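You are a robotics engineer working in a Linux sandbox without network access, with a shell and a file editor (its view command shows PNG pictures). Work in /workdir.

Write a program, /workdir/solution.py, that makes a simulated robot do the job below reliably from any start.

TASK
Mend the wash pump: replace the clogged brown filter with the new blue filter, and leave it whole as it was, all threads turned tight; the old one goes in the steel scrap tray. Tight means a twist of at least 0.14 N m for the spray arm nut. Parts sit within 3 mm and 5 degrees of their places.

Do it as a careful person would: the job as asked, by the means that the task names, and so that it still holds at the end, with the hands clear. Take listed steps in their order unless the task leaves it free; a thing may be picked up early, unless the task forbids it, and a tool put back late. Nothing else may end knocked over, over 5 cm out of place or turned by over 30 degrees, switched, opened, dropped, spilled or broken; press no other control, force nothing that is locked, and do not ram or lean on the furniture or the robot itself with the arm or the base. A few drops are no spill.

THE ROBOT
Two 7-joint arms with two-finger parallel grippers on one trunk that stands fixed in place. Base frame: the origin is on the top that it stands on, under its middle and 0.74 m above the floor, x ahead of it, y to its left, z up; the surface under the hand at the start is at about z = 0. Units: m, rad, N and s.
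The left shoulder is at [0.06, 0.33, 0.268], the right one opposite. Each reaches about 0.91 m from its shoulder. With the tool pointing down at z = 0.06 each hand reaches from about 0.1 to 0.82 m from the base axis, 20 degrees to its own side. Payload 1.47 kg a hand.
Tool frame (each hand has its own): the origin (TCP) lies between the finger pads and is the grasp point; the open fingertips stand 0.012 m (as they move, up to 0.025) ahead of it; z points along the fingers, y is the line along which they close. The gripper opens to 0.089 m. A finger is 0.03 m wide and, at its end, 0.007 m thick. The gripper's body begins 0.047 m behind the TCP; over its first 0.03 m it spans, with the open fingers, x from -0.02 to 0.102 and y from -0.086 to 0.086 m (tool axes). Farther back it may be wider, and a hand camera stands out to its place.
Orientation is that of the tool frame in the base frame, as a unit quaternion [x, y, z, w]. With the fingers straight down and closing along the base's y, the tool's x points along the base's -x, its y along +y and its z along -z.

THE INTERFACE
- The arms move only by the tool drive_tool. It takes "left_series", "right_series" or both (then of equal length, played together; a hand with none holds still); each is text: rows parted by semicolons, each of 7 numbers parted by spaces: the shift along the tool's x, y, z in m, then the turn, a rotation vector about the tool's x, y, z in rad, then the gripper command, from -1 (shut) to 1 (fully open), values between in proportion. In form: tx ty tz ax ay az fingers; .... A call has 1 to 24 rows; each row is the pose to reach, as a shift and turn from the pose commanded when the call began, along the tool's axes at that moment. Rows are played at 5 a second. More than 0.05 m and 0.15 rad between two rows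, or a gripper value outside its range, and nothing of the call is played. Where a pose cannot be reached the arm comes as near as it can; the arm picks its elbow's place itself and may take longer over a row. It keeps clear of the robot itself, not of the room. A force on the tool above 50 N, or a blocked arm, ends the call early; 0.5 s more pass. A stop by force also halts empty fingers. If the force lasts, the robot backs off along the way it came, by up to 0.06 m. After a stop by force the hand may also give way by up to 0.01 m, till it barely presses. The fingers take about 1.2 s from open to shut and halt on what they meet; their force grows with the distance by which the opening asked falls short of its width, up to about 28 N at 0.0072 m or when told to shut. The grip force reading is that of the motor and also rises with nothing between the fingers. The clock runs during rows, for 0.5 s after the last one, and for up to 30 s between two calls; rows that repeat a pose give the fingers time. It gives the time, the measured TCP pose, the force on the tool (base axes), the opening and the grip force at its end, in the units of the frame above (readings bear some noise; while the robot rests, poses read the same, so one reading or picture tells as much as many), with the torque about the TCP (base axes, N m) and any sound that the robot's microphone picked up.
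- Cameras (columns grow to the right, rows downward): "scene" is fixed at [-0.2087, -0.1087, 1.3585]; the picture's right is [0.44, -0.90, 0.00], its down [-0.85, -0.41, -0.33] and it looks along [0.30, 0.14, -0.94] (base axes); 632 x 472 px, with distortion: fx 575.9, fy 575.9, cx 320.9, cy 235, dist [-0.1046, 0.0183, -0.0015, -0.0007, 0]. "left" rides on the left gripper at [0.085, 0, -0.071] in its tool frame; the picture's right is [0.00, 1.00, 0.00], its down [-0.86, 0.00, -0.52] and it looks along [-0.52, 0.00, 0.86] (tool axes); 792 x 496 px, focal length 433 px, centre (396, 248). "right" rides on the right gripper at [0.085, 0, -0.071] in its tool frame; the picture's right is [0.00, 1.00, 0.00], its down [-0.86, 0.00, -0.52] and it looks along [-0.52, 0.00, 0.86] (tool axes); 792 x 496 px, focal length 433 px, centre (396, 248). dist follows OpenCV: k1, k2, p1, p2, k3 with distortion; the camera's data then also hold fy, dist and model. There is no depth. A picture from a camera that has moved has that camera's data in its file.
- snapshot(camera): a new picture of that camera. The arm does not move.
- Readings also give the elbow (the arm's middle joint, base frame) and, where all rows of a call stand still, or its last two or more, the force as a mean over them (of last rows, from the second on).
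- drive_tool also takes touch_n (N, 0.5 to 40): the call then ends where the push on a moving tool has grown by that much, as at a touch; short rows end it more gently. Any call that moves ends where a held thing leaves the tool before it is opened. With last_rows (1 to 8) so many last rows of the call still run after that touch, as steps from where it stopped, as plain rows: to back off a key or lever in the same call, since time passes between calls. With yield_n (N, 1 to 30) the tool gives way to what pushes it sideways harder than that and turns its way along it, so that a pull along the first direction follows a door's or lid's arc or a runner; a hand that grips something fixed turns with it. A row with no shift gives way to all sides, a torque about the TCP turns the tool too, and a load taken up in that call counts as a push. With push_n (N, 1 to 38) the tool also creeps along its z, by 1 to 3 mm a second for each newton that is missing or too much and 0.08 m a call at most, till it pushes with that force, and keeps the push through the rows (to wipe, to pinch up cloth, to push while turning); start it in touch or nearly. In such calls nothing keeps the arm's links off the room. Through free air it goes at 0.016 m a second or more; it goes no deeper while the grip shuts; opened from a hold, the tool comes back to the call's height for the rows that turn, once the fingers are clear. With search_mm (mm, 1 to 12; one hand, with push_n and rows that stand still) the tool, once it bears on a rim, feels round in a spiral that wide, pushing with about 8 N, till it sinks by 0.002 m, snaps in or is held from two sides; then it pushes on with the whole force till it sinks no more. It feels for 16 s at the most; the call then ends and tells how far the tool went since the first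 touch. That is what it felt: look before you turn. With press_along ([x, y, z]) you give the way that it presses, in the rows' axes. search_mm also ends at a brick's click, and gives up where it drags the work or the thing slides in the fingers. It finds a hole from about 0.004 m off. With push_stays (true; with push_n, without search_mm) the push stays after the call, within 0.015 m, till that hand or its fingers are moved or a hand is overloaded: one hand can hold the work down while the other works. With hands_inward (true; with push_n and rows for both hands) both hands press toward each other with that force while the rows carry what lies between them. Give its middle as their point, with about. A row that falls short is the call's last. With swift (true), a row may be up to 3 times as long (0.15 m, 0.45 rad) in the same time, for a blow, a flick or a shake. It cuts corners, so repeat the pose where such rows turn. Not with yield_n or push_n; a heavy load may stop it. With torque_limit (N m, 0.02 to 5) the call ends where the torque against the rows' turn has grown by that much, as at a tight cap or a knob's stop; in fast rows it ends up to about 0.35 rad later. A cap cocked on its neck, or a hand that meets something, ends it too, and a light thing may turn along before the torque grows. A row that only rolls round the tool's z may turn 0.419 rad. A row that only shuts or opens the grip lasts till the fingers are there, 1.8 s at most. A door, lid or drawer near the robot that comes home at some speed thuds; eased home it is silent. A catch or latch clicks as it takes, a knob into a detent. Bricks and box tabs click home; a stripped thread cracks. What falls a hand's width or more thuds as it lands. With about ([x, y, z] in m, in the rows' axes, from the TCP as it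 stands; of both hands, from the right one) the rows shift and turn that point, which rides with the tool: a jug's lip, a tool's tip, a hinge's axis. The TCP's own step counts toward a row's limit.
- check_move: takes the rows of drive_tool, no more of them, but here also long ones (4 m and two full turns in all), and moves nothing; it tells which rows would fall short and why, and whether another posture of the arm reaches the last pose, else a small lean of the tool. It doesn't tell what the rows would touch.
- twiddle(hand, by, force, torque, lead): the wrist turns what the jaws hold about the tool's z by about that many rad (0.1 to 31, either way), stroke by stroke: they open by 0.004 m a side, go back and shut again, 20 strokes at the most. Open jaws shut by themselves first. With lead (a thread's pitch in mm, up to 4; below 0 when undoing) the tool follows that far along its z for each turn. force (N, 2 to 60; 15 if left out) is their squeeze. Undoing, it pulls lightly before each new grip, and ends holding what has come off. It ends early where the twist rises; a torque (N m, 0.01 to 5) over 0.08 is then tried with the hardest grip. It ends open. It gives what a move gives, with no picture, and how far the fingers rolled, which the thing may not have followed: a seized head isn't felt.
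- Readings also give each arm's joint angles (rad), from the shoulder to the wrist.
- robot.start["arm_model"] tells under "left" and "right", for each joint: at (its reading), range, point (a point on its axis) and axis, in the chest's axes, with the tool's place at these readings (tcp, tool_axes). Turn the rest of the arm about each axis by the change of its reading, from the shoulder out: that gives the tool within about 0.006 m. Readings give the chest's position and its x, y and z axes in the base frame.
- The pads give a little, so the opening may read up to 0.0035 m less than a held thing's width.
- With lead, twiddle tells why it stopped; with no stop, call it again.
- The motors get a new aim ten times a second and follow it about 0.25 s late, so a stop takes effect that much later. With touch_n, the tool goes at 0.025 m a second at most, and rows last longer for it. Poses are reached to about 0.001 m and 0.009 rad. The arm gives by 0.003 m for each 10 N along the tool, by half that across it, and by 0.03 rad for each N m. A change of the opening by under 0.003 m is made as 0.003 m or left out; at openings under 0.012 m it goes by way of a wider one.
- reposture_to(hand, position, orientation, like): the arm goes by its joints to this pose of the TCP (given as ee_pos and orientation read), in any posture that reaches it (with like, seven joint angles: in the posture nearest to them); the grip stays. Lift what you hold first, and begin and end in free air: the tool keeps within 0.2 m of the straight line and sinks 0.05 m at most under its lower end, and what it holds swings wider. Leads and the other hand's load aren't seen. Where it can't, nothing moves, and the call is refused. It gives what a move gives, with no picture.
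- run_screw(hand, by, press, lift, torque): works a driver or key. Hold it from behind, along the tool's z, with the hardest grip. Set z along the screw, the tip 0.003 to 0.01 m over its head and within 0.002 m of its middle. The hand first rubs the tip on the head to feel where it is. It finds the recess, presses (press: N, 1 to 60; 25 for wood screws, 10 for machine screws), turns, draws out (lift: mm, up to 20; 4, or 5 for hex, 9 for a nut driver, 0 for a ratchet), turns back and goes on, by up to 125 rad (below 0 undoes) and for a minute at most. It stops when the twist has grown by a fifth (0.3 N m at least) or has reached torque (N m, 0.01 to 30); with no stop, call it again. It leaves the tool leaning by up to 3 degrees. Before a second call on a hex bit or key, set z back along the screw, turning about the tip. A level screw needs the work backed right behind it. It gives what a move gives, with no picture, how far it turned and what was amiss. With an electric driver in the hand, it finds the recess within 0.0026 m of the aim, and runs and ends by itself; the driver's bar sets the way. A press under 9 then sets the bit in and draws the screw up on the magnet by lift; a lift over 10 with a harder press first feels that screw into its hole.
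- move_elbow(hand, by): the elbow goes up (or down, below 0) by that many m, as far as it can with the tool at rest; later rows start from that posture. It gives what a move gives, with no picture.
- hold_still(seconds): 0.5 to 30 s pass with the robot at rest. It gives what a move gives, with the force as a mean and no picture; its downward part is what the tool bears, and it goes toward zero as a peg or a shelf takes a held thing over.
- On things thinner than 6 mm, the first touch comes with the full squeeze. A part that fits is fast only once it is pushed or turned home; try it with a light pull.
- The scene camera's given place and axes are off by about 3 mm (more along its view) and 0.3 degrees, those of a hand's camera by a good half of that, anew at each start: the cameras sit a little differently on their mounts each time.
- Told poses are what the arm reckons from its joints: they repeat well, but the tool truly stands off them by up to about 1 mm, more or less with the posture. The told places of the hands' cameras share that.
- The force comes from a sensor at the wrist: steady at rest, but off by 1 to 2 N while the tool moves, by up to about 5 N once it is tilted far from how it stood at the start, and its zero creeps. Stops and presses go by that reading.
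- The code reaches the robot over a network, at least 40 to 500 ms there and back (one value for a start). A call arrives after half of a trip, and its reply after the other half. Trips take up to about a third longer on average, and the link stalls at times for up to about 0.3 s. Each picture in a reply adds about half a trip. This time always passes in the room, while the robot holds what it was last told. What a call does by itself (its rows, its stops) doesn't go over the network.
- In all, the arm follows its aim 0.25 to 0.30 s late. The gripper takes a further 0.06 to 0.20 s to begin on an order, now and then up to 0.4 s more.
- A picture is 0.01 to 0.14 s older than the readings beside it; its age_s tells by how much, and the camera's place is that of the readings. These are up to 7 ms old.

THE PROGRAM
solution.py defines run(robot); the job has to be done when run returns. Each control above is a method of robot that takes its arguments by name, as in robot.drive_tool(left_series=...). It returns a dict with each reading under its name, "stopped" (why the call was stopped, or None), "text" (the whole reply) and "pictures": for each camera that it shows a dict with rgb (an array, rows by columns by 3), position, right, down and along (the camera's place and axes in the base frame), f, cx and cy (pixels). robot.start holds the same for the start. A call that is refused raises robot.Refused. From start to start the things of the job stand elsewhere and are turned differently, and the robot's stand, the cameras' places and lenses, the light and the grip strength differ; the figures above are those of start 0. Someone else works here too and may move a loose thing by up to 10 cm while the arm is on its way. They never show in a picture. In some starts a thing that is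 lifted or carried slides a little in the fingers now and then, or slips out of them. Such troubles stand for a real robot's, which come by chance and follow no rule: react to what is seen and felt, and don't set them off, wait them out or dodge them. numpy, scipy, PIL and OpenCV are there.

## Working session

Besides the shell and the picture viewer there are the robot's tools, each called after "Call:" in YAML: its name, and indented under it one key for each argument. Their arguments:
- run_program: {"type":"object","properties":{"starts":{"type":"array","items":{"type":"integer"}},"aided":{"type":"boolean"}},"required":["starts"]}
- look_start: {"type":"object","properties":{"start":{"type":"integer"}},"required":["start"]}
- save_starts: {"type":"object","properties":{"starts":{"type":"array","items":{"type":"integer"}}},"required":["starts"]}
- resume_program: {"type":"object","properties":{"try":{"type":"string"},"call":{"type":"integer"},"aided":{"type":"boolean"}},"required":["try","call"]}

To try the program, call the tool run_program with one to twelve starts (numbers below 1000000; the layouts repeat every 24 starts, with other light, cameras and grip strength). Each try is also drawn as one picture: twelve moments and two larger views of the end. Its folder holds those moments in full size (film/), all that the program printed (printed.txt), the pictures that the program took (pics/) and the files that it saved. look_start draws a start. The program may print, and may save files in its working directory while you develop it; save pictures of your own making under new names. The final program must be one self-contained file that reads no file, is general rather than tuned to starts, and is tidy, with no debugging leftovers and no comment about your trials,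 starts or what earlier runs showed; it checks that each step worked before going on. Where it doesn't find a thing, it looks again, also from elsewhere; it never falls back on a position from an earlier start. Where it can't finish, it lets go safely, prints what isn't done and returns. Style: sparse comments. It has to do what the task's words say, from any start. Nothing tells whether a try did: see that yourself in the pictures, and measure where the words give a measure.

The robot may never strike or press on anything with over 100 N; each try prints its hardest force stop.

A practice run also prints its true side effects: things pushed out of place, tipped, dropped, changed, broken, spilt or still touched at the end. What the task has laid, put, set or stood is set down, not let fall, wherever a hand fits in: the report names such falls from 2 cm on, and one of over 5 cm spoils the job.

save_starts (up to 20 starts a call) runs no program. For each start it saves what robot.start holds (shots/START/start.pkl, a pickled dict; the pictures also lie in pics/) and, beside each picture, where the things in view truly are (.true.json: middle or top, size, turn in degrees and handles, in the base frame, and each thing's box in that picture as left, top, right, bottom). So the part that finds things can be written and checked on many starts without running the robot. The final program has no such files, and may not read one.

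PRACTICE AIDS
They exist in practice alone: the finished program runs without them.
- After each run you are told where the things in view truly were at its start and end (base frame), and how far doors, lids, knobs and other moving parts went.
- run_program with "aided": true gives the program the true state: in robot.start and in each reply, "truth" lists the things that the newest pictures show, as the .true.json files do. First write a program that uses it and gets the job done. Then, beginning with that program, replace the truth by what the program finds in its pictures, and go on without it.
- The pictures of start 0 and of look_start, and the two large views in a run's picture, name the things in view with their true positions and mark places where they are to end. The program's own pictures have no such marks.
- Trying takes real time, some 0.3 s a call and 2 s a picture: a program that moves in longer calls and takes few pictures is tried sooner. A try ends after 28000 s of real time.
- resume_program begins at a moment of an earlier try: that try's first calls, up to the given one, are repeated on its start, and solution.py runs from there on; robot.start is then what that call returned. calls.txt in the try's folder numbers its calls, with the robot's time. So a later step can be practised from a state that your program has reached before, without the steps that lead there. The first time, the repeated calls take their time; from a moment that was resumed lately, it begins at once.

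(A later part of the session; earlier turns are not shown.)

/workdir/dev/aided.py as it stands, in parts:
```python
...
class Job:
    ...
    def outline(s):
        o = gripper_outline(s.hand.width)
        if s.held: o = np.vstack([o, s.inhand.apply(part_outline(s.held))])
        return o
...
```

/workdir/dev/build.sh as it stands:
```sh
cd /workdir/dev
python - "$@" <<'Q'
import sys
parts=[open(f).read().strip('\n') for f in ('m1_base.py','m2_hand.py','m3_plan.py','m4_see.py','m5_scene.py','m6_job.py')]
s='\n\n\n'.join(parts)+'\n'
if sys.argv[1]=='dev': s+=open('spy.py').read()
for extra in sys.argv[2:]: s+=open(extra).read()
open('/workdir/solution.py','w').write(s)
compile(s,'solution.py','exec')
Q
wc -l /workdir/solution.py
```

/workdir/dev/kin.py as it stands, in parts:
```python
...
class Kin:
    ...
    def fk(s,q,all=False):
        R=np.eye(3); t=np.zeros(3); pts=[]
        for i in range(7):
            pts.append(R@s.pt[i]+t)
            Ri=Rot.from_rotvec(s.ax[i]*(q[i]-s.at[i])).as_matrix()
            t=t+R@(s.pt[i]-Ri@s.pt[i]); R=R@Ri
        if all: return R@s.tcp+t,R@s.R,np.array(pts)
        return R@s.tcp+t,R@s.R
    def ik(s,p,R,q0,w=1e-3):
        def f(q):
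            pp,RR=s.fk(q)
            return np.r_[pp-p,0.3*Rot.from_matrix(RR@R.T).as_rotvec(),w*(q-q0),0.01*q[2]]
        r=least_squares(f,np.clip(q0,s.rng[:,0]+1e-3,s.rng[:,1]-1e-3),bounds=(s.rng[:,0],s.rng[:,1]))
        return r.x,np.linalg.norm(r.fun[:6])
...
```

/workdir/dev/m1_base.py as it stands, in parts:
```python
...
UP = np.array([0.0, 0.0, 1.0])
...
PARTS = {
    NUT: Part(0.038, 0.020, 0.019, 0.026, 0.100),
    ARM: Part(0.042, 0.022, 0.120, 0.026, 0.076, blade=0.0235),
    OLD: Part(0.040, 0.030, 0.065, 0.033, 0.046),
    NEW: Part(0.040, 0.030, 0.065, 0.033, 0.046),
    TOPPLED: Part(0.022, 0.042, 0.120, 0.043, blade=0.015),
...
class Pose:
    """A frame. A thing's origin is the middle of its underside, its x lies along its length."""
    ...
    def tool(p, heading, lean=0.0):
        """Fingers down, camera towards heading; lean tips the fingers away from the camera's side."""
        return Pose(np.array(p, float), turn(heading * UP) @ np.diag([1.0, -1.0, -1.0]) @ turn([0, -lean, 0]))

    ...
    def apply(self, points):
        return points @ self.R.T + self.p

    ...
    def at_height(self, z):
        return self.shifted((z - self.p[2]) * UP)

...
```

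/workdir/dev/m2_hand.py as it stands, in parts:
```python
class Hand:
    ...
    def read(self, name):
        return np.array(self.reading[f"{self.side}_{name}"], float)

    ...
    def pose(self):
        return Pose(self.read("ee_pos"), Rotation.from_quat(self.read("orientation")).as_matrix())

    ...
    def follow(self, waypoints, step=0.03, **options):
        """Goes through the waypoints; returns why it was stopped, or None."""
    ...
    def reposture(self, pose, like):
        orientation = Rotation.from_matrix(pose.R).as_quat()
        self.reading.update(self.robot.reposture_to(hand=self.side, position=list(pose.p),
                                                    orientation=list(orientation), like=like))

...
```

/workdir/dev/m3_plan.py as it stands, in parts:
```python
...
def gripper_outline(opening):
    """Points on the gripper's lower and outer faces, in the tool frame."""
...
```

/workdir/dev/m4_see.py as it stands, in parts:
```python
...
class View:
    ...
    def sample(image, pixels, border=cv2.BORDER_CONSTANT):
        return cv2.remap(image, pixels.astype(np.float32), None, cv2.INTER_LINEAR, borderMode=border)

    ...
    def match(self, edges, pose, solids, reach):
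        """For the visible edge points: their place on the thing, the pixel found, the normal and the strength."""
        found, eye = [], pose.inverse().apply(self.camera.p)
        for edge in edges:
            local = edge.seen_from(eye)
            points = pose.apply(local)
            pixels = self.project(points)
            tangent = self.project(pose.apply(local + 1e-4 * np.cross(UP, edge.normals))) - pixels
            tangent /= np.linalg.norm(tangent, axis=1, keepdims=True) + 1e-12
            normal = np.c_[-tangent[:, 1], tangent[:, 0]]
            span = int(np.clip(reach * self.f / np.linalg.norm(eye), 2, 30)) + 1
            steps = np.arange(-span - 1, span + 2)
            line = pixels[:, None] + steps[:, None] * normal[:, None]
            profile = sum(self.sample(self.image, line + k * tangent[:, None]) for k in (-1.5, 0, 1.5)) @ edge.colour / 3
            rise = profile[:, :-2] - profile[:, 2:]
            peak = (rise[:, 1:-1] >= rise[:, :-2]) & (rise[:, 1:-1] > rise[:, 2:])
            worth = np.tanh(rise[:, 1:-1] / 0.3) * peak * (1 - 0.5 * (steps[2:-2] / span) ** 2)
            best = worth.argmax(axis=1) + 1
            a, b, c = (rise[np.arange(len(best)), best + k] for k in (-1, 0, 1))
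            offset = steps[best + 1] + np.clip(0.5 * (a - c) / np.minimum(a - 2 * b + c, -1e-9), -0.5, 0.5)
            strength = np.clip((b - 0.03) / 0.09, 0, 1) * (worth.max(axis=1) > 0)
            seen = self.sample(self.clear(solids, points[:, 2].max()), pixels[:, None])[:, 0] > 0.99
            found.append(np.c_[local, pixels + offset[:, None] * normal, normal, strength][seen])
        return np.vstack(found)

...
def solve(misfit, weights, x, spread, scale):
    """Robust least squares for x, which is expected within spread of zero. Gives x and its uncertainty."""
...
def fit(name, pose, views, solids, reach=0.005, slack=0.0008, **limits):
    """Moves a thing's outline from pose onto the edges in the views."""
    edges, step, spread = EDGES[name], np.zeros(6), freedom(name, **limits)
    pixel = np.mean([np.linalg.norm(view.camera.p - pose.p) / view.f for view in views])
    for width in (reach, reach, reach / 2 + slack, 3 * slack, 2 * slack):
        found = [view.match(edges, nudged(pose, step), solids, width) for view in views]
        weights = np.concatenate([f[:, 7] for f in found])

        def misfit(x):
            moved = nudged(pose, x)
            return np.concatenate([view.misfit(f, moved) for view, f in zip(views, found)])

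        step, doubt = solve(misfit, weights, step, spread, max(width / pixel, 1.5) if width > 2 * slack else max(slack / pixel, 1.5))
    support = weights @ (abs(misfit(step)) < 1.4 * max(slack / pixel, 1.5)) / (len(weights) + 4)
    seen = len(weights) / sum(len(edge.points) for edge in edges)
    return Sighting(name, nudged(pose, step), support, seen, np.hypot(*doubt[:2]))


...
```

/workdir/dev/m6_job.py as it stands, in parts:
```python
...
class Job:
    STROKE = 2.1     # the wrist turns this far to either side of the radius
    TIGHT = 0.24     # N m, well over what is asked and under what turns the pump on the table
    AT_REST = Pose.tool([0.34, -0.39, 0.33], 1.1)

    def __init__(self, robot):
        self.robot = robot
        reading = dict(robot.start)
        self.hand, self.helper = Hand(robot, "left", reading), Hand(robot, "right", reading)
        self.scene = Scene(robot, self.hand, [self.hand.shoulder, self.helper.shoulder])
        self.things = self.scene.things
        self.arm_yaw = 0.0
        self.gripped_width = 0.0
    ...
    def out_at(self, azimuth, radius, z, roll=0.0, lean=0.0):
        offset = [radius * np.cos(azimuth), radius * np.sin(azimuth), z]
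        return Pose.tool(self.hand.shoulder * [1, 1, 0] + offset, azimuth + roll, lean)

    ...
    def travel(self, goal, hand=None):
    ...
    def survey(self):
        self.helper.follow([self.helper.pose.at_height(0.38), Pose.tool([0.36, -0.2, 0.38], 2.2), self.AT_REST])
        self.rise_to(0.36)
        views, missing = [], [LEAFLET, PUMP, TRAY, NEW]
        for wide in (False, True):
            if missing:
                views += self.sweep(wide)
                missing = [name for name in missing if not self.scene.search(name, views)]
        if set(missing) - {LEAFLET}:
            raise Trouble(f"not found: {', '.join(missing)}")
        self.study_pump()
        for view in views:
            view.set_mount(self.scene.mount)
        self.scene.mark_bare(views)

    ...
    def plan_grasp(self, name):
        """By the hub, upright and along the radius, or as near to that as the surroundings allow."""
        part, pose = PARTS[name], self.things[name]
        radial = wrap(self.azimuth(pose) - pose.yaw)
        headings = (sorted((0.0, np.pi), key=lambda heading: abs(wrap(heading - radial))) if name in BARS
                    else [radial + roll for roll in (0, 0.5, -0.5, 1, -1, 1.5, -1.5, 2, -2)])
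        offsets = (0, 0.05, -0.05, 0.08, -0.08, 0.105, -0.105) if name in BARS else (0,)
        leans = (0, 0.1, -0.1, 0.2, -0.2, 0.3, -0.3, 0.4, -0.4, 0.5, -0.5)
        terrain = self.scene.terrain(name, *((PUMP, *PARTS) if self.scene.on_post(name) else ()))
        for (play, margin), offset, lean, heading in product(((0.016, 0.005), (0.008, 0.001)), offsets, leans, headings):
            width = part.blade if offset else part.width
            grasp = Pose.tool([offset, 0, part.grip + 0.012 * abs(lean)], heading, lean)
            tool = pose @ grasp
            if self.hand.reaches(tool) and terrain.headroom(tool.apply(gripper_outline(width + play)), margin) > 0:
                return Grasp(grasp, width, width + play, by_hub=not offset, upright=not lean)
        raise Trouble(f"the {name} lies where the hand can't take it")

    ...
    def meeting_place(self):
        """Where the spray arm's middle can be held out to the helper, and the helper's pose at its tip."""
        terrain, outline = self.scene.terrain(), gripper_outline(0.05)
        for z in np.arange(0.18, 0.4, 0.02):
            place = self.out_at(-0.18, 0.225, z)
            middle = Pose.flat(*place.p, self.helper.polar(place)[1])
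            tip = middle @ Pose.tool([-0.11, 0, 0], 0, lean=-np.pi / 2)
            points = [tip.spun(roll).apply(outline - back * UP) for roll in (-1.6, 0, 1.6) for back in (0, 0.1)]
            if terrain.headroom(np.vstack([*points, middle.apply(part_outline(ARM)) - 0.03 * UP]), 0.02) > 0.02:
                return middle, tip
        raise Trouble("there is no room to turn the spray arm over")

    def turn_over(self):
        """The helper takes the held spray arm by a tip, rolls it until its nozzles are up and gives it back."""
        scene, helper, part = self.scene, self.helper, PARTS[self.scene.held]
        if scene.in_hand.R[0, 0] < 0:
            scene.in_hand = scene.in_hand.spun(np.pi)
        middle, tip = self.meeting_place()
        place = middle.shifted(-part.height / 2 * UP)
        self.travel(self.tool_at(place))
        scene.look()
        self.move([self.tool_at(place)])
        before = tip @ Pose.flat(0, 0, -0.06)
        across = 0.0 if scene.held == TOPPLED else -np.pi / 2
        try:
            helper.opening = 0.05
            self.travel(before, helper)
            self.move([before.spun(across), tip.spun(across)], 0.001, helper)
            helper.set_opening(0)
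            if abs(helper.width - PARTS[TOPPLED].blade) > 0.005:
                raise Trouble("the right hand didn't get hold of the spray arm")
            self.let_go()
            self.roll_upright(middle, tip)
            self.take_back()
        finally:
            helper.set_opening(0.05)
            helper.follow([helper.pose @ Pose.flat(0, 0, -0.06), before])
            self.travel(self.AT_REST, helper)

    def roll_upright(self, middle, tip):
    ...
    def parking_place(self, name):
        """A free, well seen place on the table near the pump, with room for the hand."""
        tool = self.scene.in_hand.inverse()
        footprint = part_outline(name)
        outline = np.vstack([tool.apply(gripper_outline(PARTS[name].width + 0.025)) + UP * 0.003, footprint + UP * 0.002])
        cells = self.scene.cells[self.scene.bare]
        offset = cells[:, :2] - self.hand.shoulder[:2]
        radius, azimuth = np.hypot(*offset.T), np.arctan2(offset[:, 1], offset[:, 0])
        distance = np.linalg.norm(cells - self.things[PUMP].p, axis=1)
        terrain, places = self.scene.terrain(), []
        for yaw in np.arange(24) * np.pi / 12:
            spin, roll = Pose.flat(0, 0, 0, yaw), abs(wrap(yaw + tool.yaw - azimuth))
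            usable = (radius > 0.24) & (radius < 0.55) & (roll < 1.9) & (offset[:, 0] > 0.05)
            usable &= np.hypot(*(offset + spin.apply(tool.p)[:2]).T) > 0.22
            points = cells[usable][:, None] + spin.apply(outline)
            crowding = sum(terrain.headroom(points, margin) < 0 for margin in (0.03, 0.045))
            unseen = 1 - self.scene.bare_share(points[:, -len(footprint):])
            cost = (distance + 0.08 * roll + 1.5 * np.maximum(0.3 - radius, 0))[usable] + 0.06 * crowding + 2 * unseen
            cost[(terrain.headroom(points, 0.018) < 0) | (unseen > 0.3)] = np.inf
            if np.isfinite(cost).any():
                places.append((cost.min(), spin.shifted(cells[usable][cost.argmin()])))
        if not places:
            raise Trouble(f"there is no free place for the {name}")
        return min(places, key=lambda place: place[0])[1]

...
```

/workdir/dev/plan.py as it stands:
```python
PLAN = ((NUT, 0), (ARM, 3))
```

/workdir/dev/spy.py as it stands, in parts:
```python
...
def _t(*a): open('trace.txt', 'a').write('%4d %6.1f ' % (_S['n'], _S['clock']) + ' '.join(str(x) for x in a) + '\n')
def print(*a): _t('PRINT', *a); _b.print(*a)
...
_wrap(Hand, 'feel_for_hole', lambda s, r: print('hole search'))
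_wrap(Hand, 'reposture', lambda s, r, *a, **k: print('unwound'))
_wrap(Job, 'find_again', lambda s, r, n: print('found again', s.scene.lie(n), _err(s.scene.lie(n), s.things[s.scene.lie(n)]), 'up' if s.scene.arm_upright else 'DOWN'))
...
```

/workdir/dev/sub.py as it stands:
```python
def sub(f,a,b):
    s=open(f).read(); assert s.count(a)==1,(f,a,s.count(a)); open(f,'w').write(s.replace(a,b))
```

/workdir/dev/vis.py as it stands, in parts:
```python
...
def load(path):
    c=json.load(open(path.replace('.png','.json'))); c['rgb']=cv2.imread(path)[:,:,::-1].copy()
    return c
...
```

```bash
cd /workdir/runs/018_start48; grep -n -A60 "slipped" trace.txt | sed -n '22,110p' | cut -c1-190; grep "turn_over" calls2.txt | cut -c1-330 | head -20
```

```text
95- 171  256.3 look d035_fetch-take
96- 171  256.3     grip spray arm [-0.1  0.1 25. ] [0.1705 0.1504 0.1287] err [-0.5  0.4  1.7] yaw 0.1 tilt 0.7/0
97- 171  256.3 parking spray arm [0.21 0.59 0.  ] -120
98: 175  263.7 PRINT Trying again: the spray arm slipped out of the fingers.
99- 180  269.5 look d036_find_again-views_from
100- 183  273.8 look d037_find_again-views_from
101- 183  273.8 suspects 4s 
102-          spray arm 0.97 2.0 [0.2265 0.1492 0.0541] err [-0.1 -1.8  2.1] yaw -0.6 tilt 2.8/178
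103- 186  281.1 look d038_find_again-locate-examine-views_from
104- 189  285.6 look d039_find_again-locate-examine-views_from
105- 192  290.1 look d040_find_again-locate-examine-views_from
106- 192  290.1 suspects 5s 
107-          spray arm 0.94 2.9 [0.2264 0.1493 0.0535] err [ 0.1 -1.7  1.5] yaw -0.8 tilt 1.6/178
108- 192  290.1 nozzles False
109- 192  290.1 PRINT found again spray arm [0.2262 0.1494 0.0538] err [ 0.2 -1.6  1.8] yaw -0.7 tilt 0.0/178 DOWN
110- 192  290.1 grasp spray arm [-0.05   0.     0.026] tilt 0.00 0.0395
111- 195  300.5 look d041_fetch-take-approach-still_there
112- 195  300.5     yes spray arm sup 0.81 seen 1.00 doubt 0.24 [0.2264 0.1488 0.0538] err [ 0.4 -2.2  1.8] yaw -0.6 tilt 0.0/178
113- 198  303.2 look d042_fetch-take-approach-still_there
114- 198  303.2     yes spray arm sup 0.78 seen 0.93 doubt 0.21 [0.2268 0.1485 0.0538] err [ 0.8 -2.5  1.8] yaw -0.6 tilt 0.0/178
115- 200  306.1 look d043_fetch-take-approach-still_there
116- 200  306.1     yes spray arm sup 0.86 seen 0.40 doubt 0.24 [0.2269 0.1485 0.0538] err [ 0.9 -2.5  1.8] yaw -0.6 tilt 0.0/178
117- 203  309.9 look d044_fetch-take
118- 203  309.9     grip spray arm [-48.4  -0.2  24.9] [0.228  0.147  0.0849] err [ 2.  -3.3  2.9] yaw -0.7 tilt 1.5/178
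119- 203  309.9 parking spray arm [0.23 0.58 0.  ] -120
120- 207  317.5 look d045_fetch-lay_down
121- 207  317.5     grip spray arm [-49.2   0.6  23.9] [0.2306 0.5793 0.026 ] err [1.8 2.4 4. ] yaw -0.0 tilt 0.8/178
122- 209  320.7 lower spray arm 3.5 [-0.1  0.  -1.2]
123- 215  328.3 look d046_fetch-find_again-views_from
124- 218  332.2 look d047_fetch-find_again-views_from
125- 218  332.2 suspects 4s 
126-          spray arm 0.95 2.0 [0.227  0.5775 0.0007] err [ 0.1 -0.5  0.7] yaw -0.8 tilt 0.4/180
127- 221  340.9 look d048_fetch-find_again-locate-examine-views_from
128- 224  345.4 look d049_fetch-find_again-locate-examine-views_from
129- 227  349.9 look d050_fetch-find_again-locate-examine-views_from
130- 227  349.9 suspects 6s 
131-          spray arm 0.84 2.9 [0.227  0.5769 0.001 ] err [ 0.  -1.2  1. ] yaw -0.6 tilt 0.4/180
132- 227  349.9 nozzles False
133- 227  349.9 PRINT found again spray arm [0.227  0.5772 0.    ] err [ 0.  -0.8  0. ] yaw -0.6 tilt 0.0/180 DOWN
134- 227  349.9 grasp spray arm [0.    0.    0.026] tilt 0.00 0.058
135- 230  360.2 look d051_fetch-take-approach-still_there
136- 230  360.2     yes spray arm sup 0.80 seen 0.90 doubt 0.19 [0.2274 0.5776 0.    ] err [ 0.4 -0.4  0. ] yaw -0.6 tilt 0.0/180
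137- 234  363.3 look d052_fetch-take-approach-still_there
138- 234  363.3     yes spray arm sup 0.83 seen 0.93 doubt 0.16 [0.2272 0.5776 0.    ] err [ 0.2 -0.4  0. ] yaw -0.6 tilt 0.0/180
139- 236  366.3 look d053_fetch-take-approach-still_there
140- 236  366.3     yes spray arm sup 0.70 seen 0.78 doubt 0.14 [0.2272 0.5773 0.    ] err [ 0.2 -0.7  0. ] yaw -0.6 tilt 0.0/180
141- 239  370.6 look d054_fetch-take
142- 239  370.6     grip spray arm [ 2.7  0.4 21.4] [0.2283 0.5795 0.0346] err [1.8 1.8 4.6] yaw -0.2 tilt 3.6/180
143- 239  370.6 meet [0.2813 0.2897 0.22  ]
144- 242  375.2 look d055_fetch-turn_over
145- 242  375.2     grip spray arm [ 1.6 -0.2 23.2] [0.2811 0.2893 0.2077] err [1.2 1.2 3.7] yaw 0.5 tilt 0.7/177
146- 254  395.7 PRINT Trying again: the right hand fell short of its pose.
147- 254  395.7 parking spray arm [0.21 0.59 0.  ] 60
148- 257  401.0 look d056_lay_down
149- 257  401.0     grip spray arm [ 3.7  0.9 22.3] [0.2123 0.592  0.0269] err [2.  2.3 5.9] yaw 0.4 tilt 2.1/176
150- 259  404.1 lower spray arm 5.3 [-0.1  0.  -1.5]
151- 265  411.0 look d057_find_again-views_from
152- 268  414.9 look d058_find_again-views_from
153- 268  414.9 suspects 5s 
154-          spray arm 0.97 2.0 [0.2084 0.5872 0.0009] err [ -1.5  -2.7 -20.1] yaw -3.5 tilt 0.6/176
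155- 271  424.0 look d059_find_again-locate-examine-views_from
156- 274  428.6 look d060_find_again-locate-examine-views_from
157- 277  433.1 look d061_find_again-locate-examine-views_from
158- 277  433.1 suspects 6s 
241 drive_tool fetch>turn_over>travel t=375.2 [0.2797, 0.2867, 0.2308] q=[-0.096, -1.0, 0.264, 2.761, 0.182, 1.328, 1.232] F=[-0.1, -0.1, -1.2] T=[0.02, 0.0, -0.01] w=0.0422   []
243 drive_tool fetch>turn_over t=376.3 [0.2798, 0.2876, 0.2323] q=[-0.08, -1.007, 0.237, 2.766, 0.175, 1.325, 1.18] F=[-0.3, -0.2, -1.3] T=[0.03, -0.05, -0.01] w=0.0422   []
245 drive_tool fetch>turn_over>travel t=382.7 [0.2799, 0.2876, 0.2325] q=[-0.082, -1.007, 0.237, 2.766, 0.175, 1.325, 1.18] F=[-0.3, -0.2, -1.3] T=[0.03, -0.04, -0.01] w=0.0422 R [0.2671, 0.0944, 0.2277] [1.096, -0.267, -0.037, 2.78, 2.941, 0.829, -3.037] [0.2, 0.0, -0.5] 0.0502  []
246 drive_tool fetch>turn_over>travel t=383.7 [0.2799, 0.2877, 0.2325] q=[-0.082, -1.007, 0.237, 2.766, 0.175, 1.325, 1.18] F=[-0.2, -0.3, -1.3] T=[0.04, -0.02, -0.01] w=0.0422 R [0.2376, 0.1201, 0.222] [0.969, -0.171, 0.202, 2.791, 3.058, 1.023, -3.06] [0.2, 0.5, -0.5] 0.0502  []
247 drive_tool fetch>turn_over>travel t=384.6 [0.2799, 0.2876, 0.2325] q=[-0.082, -1.007, 0.237, 2.766, 0.175, 1.325, 1.18] F=[-0.2, -0.2, -1.2] T=[0.03, -0.02, -0.01] w=0.0422 R [0.2357, 0.1216, 0.2218] [0.972, -0.164, 0.208, 2.791, 3.068, 1.035, -3.07] [-0.2, 0.0, -0.8] 0.0502  []
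248 drive_tool fetch>turn_over>travel t=385.5 [0.2799, 0.2877, 0.2325] q=[-0.082, -1.007, 0.237, 2.766, 0.175, 1.325, 1.18] F=[-0.2, -0.2, -1.2] T=[0.03, -0.03, -0.01] w=0.0422 R [0.2339, 0.1228, 0.2218] [0.972, -0.157, 0.208, 2.793, 3.06, 1.049, -3.063] [0.0, -0.2, -0.3] 0.0502  []
249 drive_tool fetch>turn_over>travel t=386.3 [0.2799, 0.2877, 0.2325] q=[-0.082, -1.007, 0.237, 2.766, 0.175, 1.325, 1.18] F=[-0.2, -0.2, -1.3] T=[0.04, -0.02, -0.01] w=0.0422 R [0.234, 0.1228, 0.2218] [0.972, -0.159, 0.206, 2.793, 3.06, 1.049, -3.063] [-0.1, 0.0, -0.6] 0.0502  []
250 drive_tool fetch>turn_over t=387.2 [0.2799, 0.2876, 0.2325] q=[-0.082, -1.007, 0.237, 2.766, 0.175, 1.325, 1.18] F=[-0.2, -0.2, -1.2] T=[0.03, -0.03, -0.01] w=0.0422 R [0.234, 0.1228, 0.2218] [0.972, -0.159, 0.206, 2.793, 3.06, 1.049, -3.063] [0.1, -0.2, -0.4] 0.0502  []
251 drive_tool fetch>turn_over t=388.8 [0.28, 0.2876, 0.2322] q=[-0.08, -1.007, 0.237, 2.766, 0.175, 1.325, 1.18] F=[-0.2, -0.2, -1.3] T=[0.03, -0.03, -0.01] w=0.0422 R [0.2196, 0.0869, 0.2219] [1.044, -0.286, 0.138, 2.927, 3.058, 1.066, -3.061] [0.2, -0.1, -0.3] 0.0502  []
253 drive_tool fetch>turn_over>travel t=394.6 [0.28, 0.2879, 0.2322] q=[-0.082, -1.007, 0.237, 2.766, 0.173, 1.325, 1.18] F=[-0.2, -0.2, -1.2] T=[0.04, -0.03, -0.01] w=0.0422 R [0.3453, -0.3827, 0.328] [0.096, -0.67, -0.211, 2.325, -0.101, 1.468, -1.168] [0.0, 0.3, 0.1] 0.0502  []
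254 drive_tool fetch>turn_over>travel t=395.7 [0.28, 0.2878, 0.2322] q=[-0.082, -1.007, 0.237, 2.766, 0.173, 1.325, 1.18] F=[-0.3, -0.3, -1.2] T=[0.04, -0.04, -0.01] w=0.0422 R [0.3395, -0.3896, 0.3306] [0.084, -0.679, -0.201, 2.321, -0.129, 1.489, -1.157] [0.2, 0.4, 0.1] 0.0502  []
294 drive_tool fetch>turn_over>travel t=461.3 [0.2784, 0.2856, 0.2282] q=[-0.14, -0.99, 0.314, 2.752, 0.206, 1.344, 1.215] F=[0.0, -0.1, -1.2] T=[0.02, 0.02, -0.01] w=0.0422   []
296 drive_tool fetch>turn_over t=462.5 [0.2793, 0.2872, 0.2288] q=[-0.133, -1.042, 0.295, 2.786, 0.215, 1.318, 1.204] F=[-0.1, -0.2, -0.9] T=[0.02, 0.0, -0.01] w=0.0422   []
297 drive_tool fetch>turn_over t=463.4 [0.2794, 0.2874, 0.2303] q=[-0.134, -1.042, 0.288, 2.782, 0.218, 1.321, 1.204] F=[0.0, 0.0, -1.2] T=[0.0, 0.0, -0.01] w=0.0422   []
298 drive_tool fetch>turn_over t=464.3 [0.2788, 0.2883, 0.2283] q=[-0.134, -1.045, 0.286, 2.789, 0.216, 1.319, 1.203] F=[0.0, -0.2, -1.3] T=[0.03, 0.01, 0.0] w=0.0422   []
299 drive_tool fetch>turn_over t=465.2 [0.2793, 0.2874, 0.2293] q=[-0.133, -1.037, 0.293, 2.78, 0.213, 1.321, 1.201] F=[-0.1, -0.2, -1.2] T=[0.03, -0.01, 0.0] w=0.0422   []
301 drive_tool fetch>turn_over>travel t=470.9 [0.2792, 0.2875, 0.2292] q=[-0.133, -1.037, 0.293, 2.78, 0.213, 1.321, 1.201] F=[-0.3, -0.2, -1.3] T=[0.05, -0.03, -0.01] w=0.0422 R [0.2664, 0.0948, 0.2277] [1.075, -0.265, -0.014, 2.782, 2.936, 0.834, -3.025] [-0.2, -0.3, -0.5] 0.0502  []
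302 drive_tool fetch>turn_over>travel t=472.0 [0.2792, 0.2876, 0.2292] q=[-0.133, -1.037, 0.293, 2.78, 0.213, 1.321, 1.201] F=[-0.1, -0.2, -1.2] T=[0.04, -0.01, -0.01] w=0.0422 R [0.2383, 0.1195, 0.2237] [0.944, -0.18, 0.232, 2.791, 3.072, 1.011, -3.065] [-0.2, 0.1, -0.3] 0.0502  []
303 drive_tool fetch>turn_over>travel t=472.8 [0.2792, 0.2875, 0.2292] q=[-0.133, -1.037, 0.293, 2.78, 0.213, 1.321, 1.201] F=[-0.1, -0.3, -1.3] T=[0.05, -0.01, 0.0] w=0.0422 R [0.2367, 0.1205, 0.2227] [0.944, -0.166, 0.23, 2.794, 3.063, 1.042, -3.065] [0.0, 0.2, -0.4] 0.0502  []
304 drive_tool fetch>turn_over>travel t=473.7 [0.2792, 0.2875, 0.2292] q=[-0.133, -1.037, 0.293, 2.78, 0.213, 1.321, 1.201] F=[-0.2, -0.3, -1.2] T=[0.06, -0.02, 0.0] w=0.0422 R [0.2345, 0.123, 0.2222] [0.946, -0.161, 0.234, 2.789, 3.058, 1.042, -3.063] [-0.4, -0.2, -0.4] 0.0502  []
```

View /workdir/runs/018_start48/film.png

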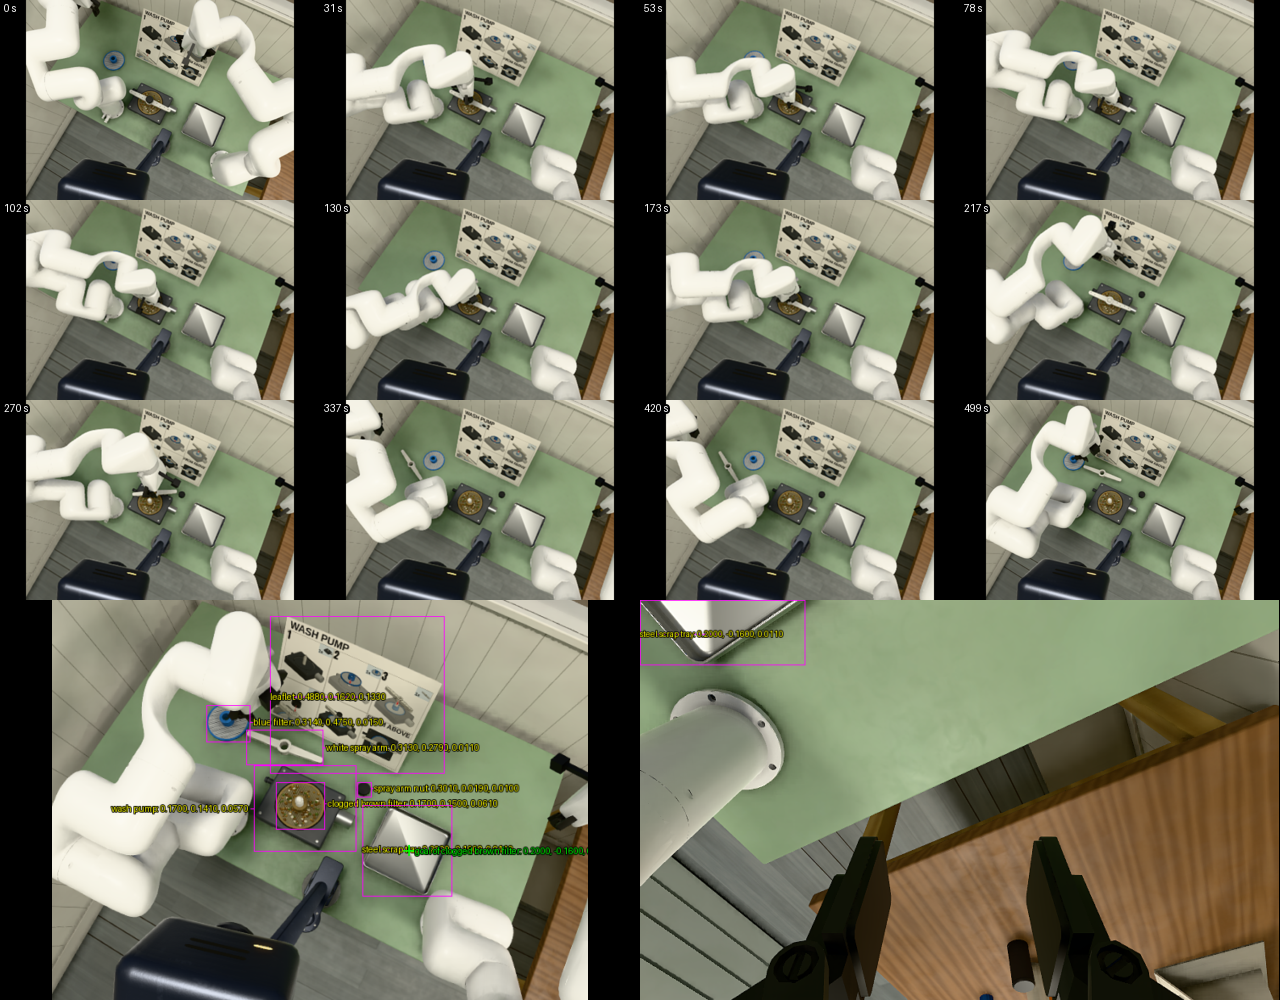

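```bash
cd /workdir/runs/018_start48; tail -32 trace.txt | cut -c1-170; cd /workdir/dev; cat > t15.py <<'Q'
from kin import *
exec(open('m1_base.py').read())
np.set_printoptions(precision=2,suppress=True)
d=pickle.load(open('../shots/0/start.pkl','rb')); k=Kin(d,'right')
for az,r,z in ((0,.48,.38),(0,.42,.38),(0,.5,.4),(1.23,.488,.22),(1.23,.548,.22),(1.23,.488,.18)):
    T=Pose.tool([.06+r*np.cos(az),-.33+r*np.sin(az),z],az,-np.pi/2)
    q,e=k.ik(T.p,T.R,np.array([az,-.3,0,2.7,0,-1,0.])); print(az,r,z,q,round(e,4),k.fk(q,True)[2][3:6].ravel())
Q
python t15.py
```

```text
 254  395.7 PRINT Trying again: the right hand fell short of its pose.
 254  395.7 parking spray arm [0.21 0.59 0.  ] 60
 257  401.0 look d056_lay_down
 257  401.0     grip spray arm [ 3.7  0.9 22.3] [0.2123 0.592  0.0269] err [2.  2.3 5.9] yaw 0.4 tilt 2.1/176
 259  404.1 lower spray arm 5.3 [-0.1  0.  -1.5]
 265  411.0 look d057_find_again-views_from
 268  414.9 look d058_find_again-views_from
 268  414.9 suspects 5s 
          spray arm 0.97 2.0 [0.2084 0.5872 0.0009] err [ -1.5  -2.7 -20.1] yaw -3.5 tilt 0.6/176
 271  424.0 look d059_find_again-locate-examine-views_from
 274  428.6 look d060_find_again-locate-examine-views_from
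 277  433.1 look d061_find_again-locate-examine-views_from
 277  433.1 suspects 6s 
          spray arm 0.85 2.9 [0.2081 0.5865 0.001 ] err [ -1.9  -3.4 -20. ] yaw -3.2 tilt 0.2/176
 277  433.1 nozzles False
 277  433.1 PRINT found again spray arm [0.2082 0.5869 0.    ] err [ -1.8  -3.1 -21. ] yaw -3.2 tilt 0.0/176 DOWN
 277  433.1 grasp spray arm [0.    0.    0.026] tilt 0.00 0.058
 280  443.5 look d062_fetch-take-approach-still_there
 280  443.5     yes spray arm sup 0.79 seen 0.93 doubt 0.19 [0.2084 0.5876 0.    ] err [ -1.6  -2.4 -21. ] yaw -3.2 tilt 0.0/176
 285  447.5 look d063_fetch-take-approach-still_there
 285  447.5     yes spray arm sup 0.80 seen 0.93 doubt 0.15 [0.2085 0.5876 0.    ] err [ -1.5  -2.4 -21. ] yaw -3.2 tilt 0.0/176
 289  452.2 look d064_fetch-take-approach-still_there
 289  452.2     yes spray arm sup 0.73 seen 0.75 doubt 0.14 [0.2084 0.587  0.    ] err [ -1.6  -3.  -21. ] yaw -3.1 tilt 0.0/176
 292  456.5 look d065_fetch-take
 292  456.5     grip spray arm [ 2.3  0.7 20.1] [0.2108 0.5893 0.0351] err [2.1 1.9 5.1] yaw 0.1 tilt 3.5/180
 292  456.5 meet [0.2813 0.2897 0.22  ]
 295  461.3 look d066_fetch-turn_over
 295  461.3     grip spray arm [ 1.7  0.3 20.5] [0.2796 0.2883 0.2079] err [1.1 2.1 4.8] yaw 0.2 tilt 2.9/177
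 310  483.9 PRINT Trying again: the right hand fell short of its pose.
 310  483.9 PRINT Trying again: there is no free place for the spray arm.
 310  483.9 PRINT Trying again: there is no free place for the spray arm.
 310  483.9 PRINT STOPPED there is no free place for the spray arm
0 0.48 0.38 [-0.   -0.18 -0.    2.81 -0.   -1.06  0.  ] 0.0 [ 0.06 -0.33  0.57  0.29 -0.33  0.3   0.29 -0.33  0.3 ]
0 0.42 0.38 [-0.   -0.41 -0.    3.01 -0.   -1.03  0.  ] 0.0 [-0.01 -0.33  0.56  0.23 -0.33  0.3   0.23 -0.33  0.3 ]
0 0.5 0.4 [-0.   -0.18 -0.    2.73 -0.   -0.98  0.  ] 0.0 [ 0.06 -0.33  0.57  0.31 -0.33  0.32  0.31 -0.33  0.32]
1.23 0.488 0.22 [ 1.23  0.54  0.    2.69 -0.   -1.66 -0.  ] 0.0009 [ 0.13 -0.15  0.49  0.14 -0.1   0.14  0.14 -0.1   0.14]
1.23 0.548 0.22 [ 1.23  0.59 -0.    2.5  -0.   -1.52  0.  ] 0.0 [ 0.13 -0.14  0.48  0.16 -0.05  0.14  0.16 -0.05  0.14]
1.23 0.488 0.18 [ 0.3   1.11  0.94  2.65 -0.26 -1.66 -0.87] 0.0017 [ 0.31 -0.21  0.37  0.09 -0.08  0.13  0.09 -0.08  0.13]
```

```bash
cd /workdir/dev; sed -i 's/^for az,r,z in .*/for az,r,z in ((0,.5,.4),(1.18,.515,.26),(1.18,.515,.28),(1.18,.575,.28),(1.18,.515,.3),(0.6,.5,.3)):/' t15.py; python t15.py
cat > ed4.py <<'Q'
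from sub import sub
sub('m6_job.py','''        for z in np.arange(0.18, 0.4, 0.02):
            place = self.out_at(-0.18, 0.225, z)
''','''        for z in np.arange(0.28, 0.42, 0.02):
            place = self.out_at(-0.1, 0.26, z)
''')
sub('m6_job.py','''        try:
            helper.opening = 0.05
            self.travel(before, helper)
''','''        level = Pose.tool(helper.shoulder * [1, 1, 0] + [0.5, 0, 0.42], 0, lean=-np.pi / 2)
        helper.reposture(level, like=[0, -0.2, 0, 2.7, 0, -1.0, 0])
        try:
            helper.opening = 0.05
            self.travel(before, helper)
''')
sub('m6_job.py','''            self.travel(self.AT_REST, helper)
''','''            self.travel(level, helper)
''')
sub('m6_job.py','''    AT_REST = Pose.tool([0.34, -0.39, 0.33], 1.1)
''','')
sub('m6_job.py','''        self.helper.follow([self.helper.pose.at_height(0.38), Pose.tool([0.36, -0.2, 0.38], 2.2), self.AT_REST])
''','''        self.helper.follow([self.helper.pose.at_height(0.38), Pose.tool([0.36, -0.2, 0.38], 2.2),
                            Pose.tool([0.34, -0.39, 0.33], 1.1)])
''')
sub('m6_job.py','''        outline = np.vstack([tool.apply(gripper_outline(PARTS[name].width + 0.025)) + UP * 0.003, footprint + UP * 0.002])
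''','''        outline = np.vstack([tool.apply(gripper_outline(PARTS[name].width + 0.025)), footprint])
        outline[:, 2] = np.maximum(outline[:, 2], 0.002)
''')
sub('m6_job.py','''        for (play, margin), offset, lean, heading in product(((0.016, 0.005), (0.008, 0.001)), offsets, leans, headings):
''','''        plays = ((0.016, 0.005), (0.008, 0.001))
        for (play, margin), offset, lean, heading in product(plays, offsets, leans, headings):
''')
sub('m4_see.py','''            profile = sum(self.sample(self.image, line + k * tangent[:, None]) for k in (-1.5, 0, 1.5)) @ edge.colour / 3
''','''            strips = [self.sample(self.image, line + k * tangent[:, None]) for k in (-1.5, 0, 1.5)]
            profile = np.mean(strips, axis=0) @ edge.colour
''')
sub('m4_see.py','''        step, doubt = solve(misfit, weights, step, spread, max(width / pixel, 1.5) if width > 2 * slack else max(slack / pixel, 1.5))
''','''        scale = max((width if width > 2 * slack else slack) / pixel, 1.5)
        step, doubt = solve(misfit, weights, step, spread, scale)
''')
sub('m4_see.py','''< 1.4 * max(slack / pixel, 1.5))''','''< 1.4 * scale)''')
sub('spy.py',"print('unwound')","_t('reposture', s.side, s.read('joint angles'), s.reading['stopped'])")
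Q
python ed4.py; bash build.sh dev drop2.py plan.py; awk 'length>120' m?_*.py
```

```text
0 0.5 0.4 [-0.   -0.18 -0.    2.73 -0.   -0.98  0.  ] 0.0 [ 0.06 -0.33  0.57  0.31 -0.33  0.32  0.31 -0.33  0.32]
1.18 0.515 0.26 [ 1.18  0.39 -0.    2.66 -0.   -1.48  0.  ] 0.0 [ 0.12 -0.18  0.52  0.16 -0.08  0.18  0.16 -0.08  0.18]
1.18 0.515 0.28 [ 1.18  0.31 -0.    2.68 -0.   -1.42  0.  ] 0.0 [ 0.11 -0.2   0.53  0.16 -0.08  0.2   0.16 -0.08  0.2 ]
1.18 0.575 0.28 [ 1.18  0.41 -0.    2.47 -0.   -1.31  0.  ] 0.0 [ 0.12 -0.18  0.52  0.19 -0.03  0.2   0.19 -0.03  0.2 ]
1.18 0.515 0.3 [ 1.18  0.23 -0.    2.69 -0.   -1.35  0.  ] 0.0 [ 0.1  -0.22  0.54  0.16 -0.08  0.22  0.16 -0.08  0.22]
0.6 0.5 0.3 [ 0.6   0.2  -0.    2.74 -0.   -1.37  0.  ] 0.0 [ 0.15 -0.27  0.54  0.27 -0.19  0.22  0.27 -0.19  0.22]
1526 /workdir/solution.py
```

Call:
run_program:
  starts: [48,54,56,57]
  aided: true

```text
start 48: the program ran to its end; ended at 380 s after 246 calls; force stops 0; side effects: none; picture: runs/019_start48/film.png
truly, at the start (base frame, m): blue filter middle [0.314, 0.475, 0.015], turned 3.0 degrees; white spray arm middle [0.17, 0.15, 0.087], turned -90.0 degrees; spray arm nut middle [0.17, 0.15, 0.11], turned -90.0 degrees; clogged brown filter middle [0.17, 0.15, 0.061], turned -90.0 degrees; pump scrap top [0.2, -0.16, 0.004], turned -90.0 degrees; leaflet middle [0.488, 0.162, 0.133], turned -91.0 degrees; wash pump middle [0.17, 0.141, 0.057], turned -90.0 degrees; steel scrap tray middle [0.2, -0.16, 0.011], turned -90.0 degrees
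truly, at the end (base frame, m): blue filter middle [0.314, 0.475, 0.015], turned 3.0 degrees; white spray arm middle [0.22, 0.581, 0.011], turned 60.0 degrees; spray arm nut middle [0.3, 0.019, 0.01], turned -82.0 degrees; clogged brown filter middle [0.17, 0.15, 0.061], turned -90.0 degrees; pump scrap top [0.2, -0.16, 0.004], turned -90.0 degrees; steel scrap tray middle [0.2, -0.16, 0.011], turned -90.0 degrees
Trying again: the spray arm slipped out of the fingers.
found again spray arm [0.2233 0.222  0.0522] err [ 0.3 -1.   0.2] yaw -0.3 tilt 0.0/0 up
Trying again: the spray arm slipped out of the fingers.
found again spray arm [0.2221 0.2213 0.052 ] err [ 0.1 -0.7  0. ] yaw -0.4 tilt 0.0/0 up
Trying again: the spray arm slipped out of the fingers.
found again spray arm [0.2183 0.2124 0.0523] err [ 0.3 -0.6  0.3] yaw 0.2 tilt 0.0/0 up

start 54: the program ran to its end; ended at 481 s after 285 calls; force stops 0; side effects: none; picture: runs/019_start54/film.png
truly, at the start (base frame, m): blue filter middle [0.231, 0.382, 0.015], turned -83.0 degrees; white spray arm middle [0.17, 0.15, 0.087], turned -90.0 degrees; spray arm nut middle [0.17, 0.15, 0.11], turned -90.0 degrees; clogged brown filter middle [0.17, 0.15, 0.061], turned -90.0 degrees; leaflet middle [0.475, 0.121, 0.133], turned -102.0 degrees; wash pump middle [0.17, 0.141, 0.057], turned -90.0 degrees; steel scrap tray middle [0.2, -0.16, 0.011], turned -90.0 degrees
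truly, at the end (base frame, m): blue filter middle [0.231, 0.382, 0.015], turned -83.0 degrees; white spray arm middle [0.341, 0.481, 0.011], turned -15.0 degrees; spray arm nut middle [0.25, 0.0, 0.01], turned -82.0 degrees; clogged brown filter middle [0.17, 0.15, 0.061], turned -90.0 degrees; steel scrap tray middle [0.2, -0.16, 0.011], turned -90.0 degrees; leaflet middle [0.475, 0.121, 0.133], turned -102.0 degrees
Trying again: the spray arm slipped out of the fingers.
found again spray arm [0.2369 0.2306 0.052 ] err [-0.1 -1.4  0. ] yaw -0.5 tilt 0.0/0 up
Trying again: the spray arm slipped out of the fingers.
found again spray arm [0.2322 0.2281 0.0516] err [-0.8 -0.9 -0.4] yaw -0.3 tilt 0.0/0 up
Trying again: the spray arm slipped out of the fingers.
found again spray arm [0.2317 0.2277 0.052 ] err [-0.3 -1.3  0. ] yaw -0.3 tilt 0.0/0 up
Trying again: the spray arm slipped out of the fingers.
found again spray arm [0.232  0.227  0.0524] err [ 0.  -1.   0.4] yaw -0.3 tilt 0.0/0 up

start 56: the program ran to its end; ended at 1587 s after 750 calls; force stops 0; side effects: none; picture: runs/019_start56/film.png
truly, at the start (base frame, m): blue filter middle [0.213, 0.396, 0.015], turned 138.0 degrees; white spray arm middle [0.17, 0.15, 0.087], turned -90.0 degrees; spray arm nut middle [0.17, 0.15, 0.11], turned -90.0 degrees; clogged brown filter middle [0.17, 0.15, 0.061], turned -90.0 degrees; leaflet middle [0.474, 0.016, 0.133], turned -84.0 degrees; wash pump middle [0.17, 0.141, 0.057], turned -90.0 degrees; steel scrap tray middle [0.2, -0.16, 0.011], turned -90.0 degrees
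truly, at the end (base frame, m): blue filter middle [0.213, 0.397, 0.015], turned 138.0 degrees; white spray arm middle [0.418, 0.34, 0.021], turned 15.0 degrees; spray arm nut middle [0.289, 0.001, 0.01], turned -84.0 degrees; clogged brown filter middle [0.17, 0.15, 0.061], turned -90.0 degrees; leaflet middle [0.475, 0.016, 0.133], turned -84.0 degrees; wash pump middle [0.17, 0.142, 0.057], turned -90.0 degrees
Trying again: the spray arm slipped out of the fingers.
found again spray arm [0.3092 0.2748 0.0023] err [-0.8  0.8  2.3] yaw 0.1 tilt 0.0/179 DOWN
Trying again: the right hand fell short of its pose.
found again spray arm [0.3986 0.3595 0.0026] err [  0.6   1.5 -19.4] yaw -0.0 tilt 0.0/178 DOWN
turned over
found again spray arm [0.4012 0.3507 0.    ] err [-0.8  0.7  0. ] yaw -0.2 tilt 0.0/0 up
Trying again: the spray arm slipped out of the fingers.
found again spray arm [0.2804 0.2408 0.    ] err [-0.6  0.8  2. ] yaw -0.3 tilt 0.0/2 up
found again spray arm [0.4299 0.3407 0.    ] err [-0.1  0.7  0. ] yaw -0.3 tilt 0.0/0 up
Trying again: the spray arm slipped out of the fingers.
found again toppled spray arm [0.2854 0.2345 0.    ] err [-0.6 -0.5  0. ] yaw -0.2 tilt 0.0/90 DOWN
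found again toppled spray arm [0.4201 0.3391 0.    ] err [-0.1 -0.8 -0.1] yaw -0.2 tilt 6.2/90 DOWN
found again toppled spray arm [0.42   0.3391 0.    ] err [-0.3 -0.7 -0.1] yaw -0.2 tilt 6.3/90 DOWN
found again toppled spray arm [0.4201 0.3389 0.    ] err [-0.2 -1.  -0.1] yaw -0.2 tilt 6.3/90 DOWN
found again toppled spray arm [0.42   0.3391 0.    ] err [-0.3 -0.7 -0.1] yaw -0.2 tilt 6.2/90 DOWN
found again toppled spray arm [0.4201 0.339  0.    ] err [-0.1 -0.9 -0.1] yaw -0.2 tilt 6.2/90 DOWN
Trying again: the toppled spray arm can't be got at.
found again toppled spray arm [0.4202 0.339  0.    ] err [-0.1 -0.9 -0.1] yaw -0.2 tilt 6.3/90 DOWN
found again toppled spray arm [0.4203 0.3391 0.    ] err [ 0.  -0.7 -0.1] yaw -0.2 tilt 6.1/90 DOWN
found again toppled spray arm [0.4201 0.3391 0.    ] err [-0.1 -0.8 -0.1] yaw -0.2 tilt 6.2/90 DOWN
found again toppled spray arm [0.4202 0.3389 0.    ] err [-0.1 -0.9 -0.1] yaw -0.2 tilt 6.3/90 DOWN
found again toppled spray arm [0.4202 0.339  0.    ] err [-0.2 -0.8 -0.1] yaw -0.2 tilt 6.3/90 DOWN
Trying again: the toppled spray arm can't be got at.
found again toppled spray arm [0.4201 0.3389 0.    ] err [-0.2 -0.9 -0.1] yaw -0.2 tilt 6.3/90 DOWN
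found again toppled spray arm [0.4202 0.3391 0.    ] err [-0.1 -0.8 -0.1] yaw -0.2 tilt 6.3/90 DOWN
found again toppled spray arm [0.4201 0.339  0.    ] err [-0.2 -0.8 -0.1] yaw -0.2 tilt 6.2/90 DOWN
found again toppled spray arm [0.4201 0.3388 0.    ] err [-0.1 -1.  -0.1] yaw -0.2 tilt 6.3/90 DOWN
found again toppled spray arm [0.4201 0.339  0.    ] err [-0.2 -0.8 -0.1] yaw -0.2 tilt 6.2/90 DOWN
STOPPED the toppled spray arm can't be got at

start 57: the program ran to its end; ended at 722 s after 433 calls; force stops 0; side effects: none; picture: runs/019_start57/film.png
truly, at the start (base frame, m): blue filter middle [0.178, 0.498, 0.015], turned -57.0 degrees; white spray arm middle [0.17, 0.15, 0.087], turned -90.0 degrees; spray arm nut middle [0.17, 0.15, 0.11], turned -90.0 degrees; clogged brown filter middle [0.17, 0.15, 0.061], turned -90.0 degrees; pump scrap top [0.2, -0.16, 0.004], turned -90.0 degrees; leaflet middle [0.47, 0.153, 0.133], turned -80.0 degrees; wash pump middle [0.17, 0.141, 0.057], turned -90.0 degrees; steel scrap tray middle [0.2, -0.16, 0.011], turned -90.0 degrees
truly, at the end (base frame, m): blue filter middle [0.178, 0.498, 0.015], turned -57.0 degrees; white spray arm middle [0.331, 0.471, 0.011], turned 45.0 degrees; spray arm nut middle [0.3, 0.021, 0.01], turned -81.0 degrees; clogged brown filter middle [0.17, 0.15, 0.061], turned -90.0 degrees; pump scrap top [0.2, -0.16, 0.004], turned -90.0 degrees; leaflet middle [0.47, 0.153, 0.133], turned -80.0 degrees
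Trying again: the spray arm slipped out of the fingers.
found again spray arm [0.2779 0.2795 0.0022] err [-0.1 -0.5  2.2] yaw 0.5 tilt 0.0/180 DOWN
Trying again: the spray arm slipped out of the fingers.
found again spray arm [0.2788 0.2782 0.0029] err [-0.2 -0.8  2.9] yaw 0.6 tilt 0.0/180 DOWN
found again spray arm [0.3194 0.4109 0.0028] err [0.4 0.9 2.8] yaw -0.3 tilt 0.0/180 DOWN
Trying again: the right hand fell short of its pose.
found again spray arm [0.3278 0.4787 0.0029] err [-0.2  0.7  2.9] yaw -0.1 tilt 0.0/180 DOWN
turned over
found again spray arm [0.3299 0.481  0.    ] err [-0.1 -0.   0. ] yaw 0.5 tilt 0.0/0 up
Trying again: the spray arm slipped out of the fingers.
found again spray arm [0.2225 0.2168 0.0527] err [-0.5 -0.2  0.7] yaw 0.4 tilt 0.0/0 up
Trying again: the spray arm slipped out of the fingers.
found again spray arm [0.2228 0.2166 0.0527] err [-0.2 -0.4  0.7] yaw 0.2 tilt 0.0/0 up
```

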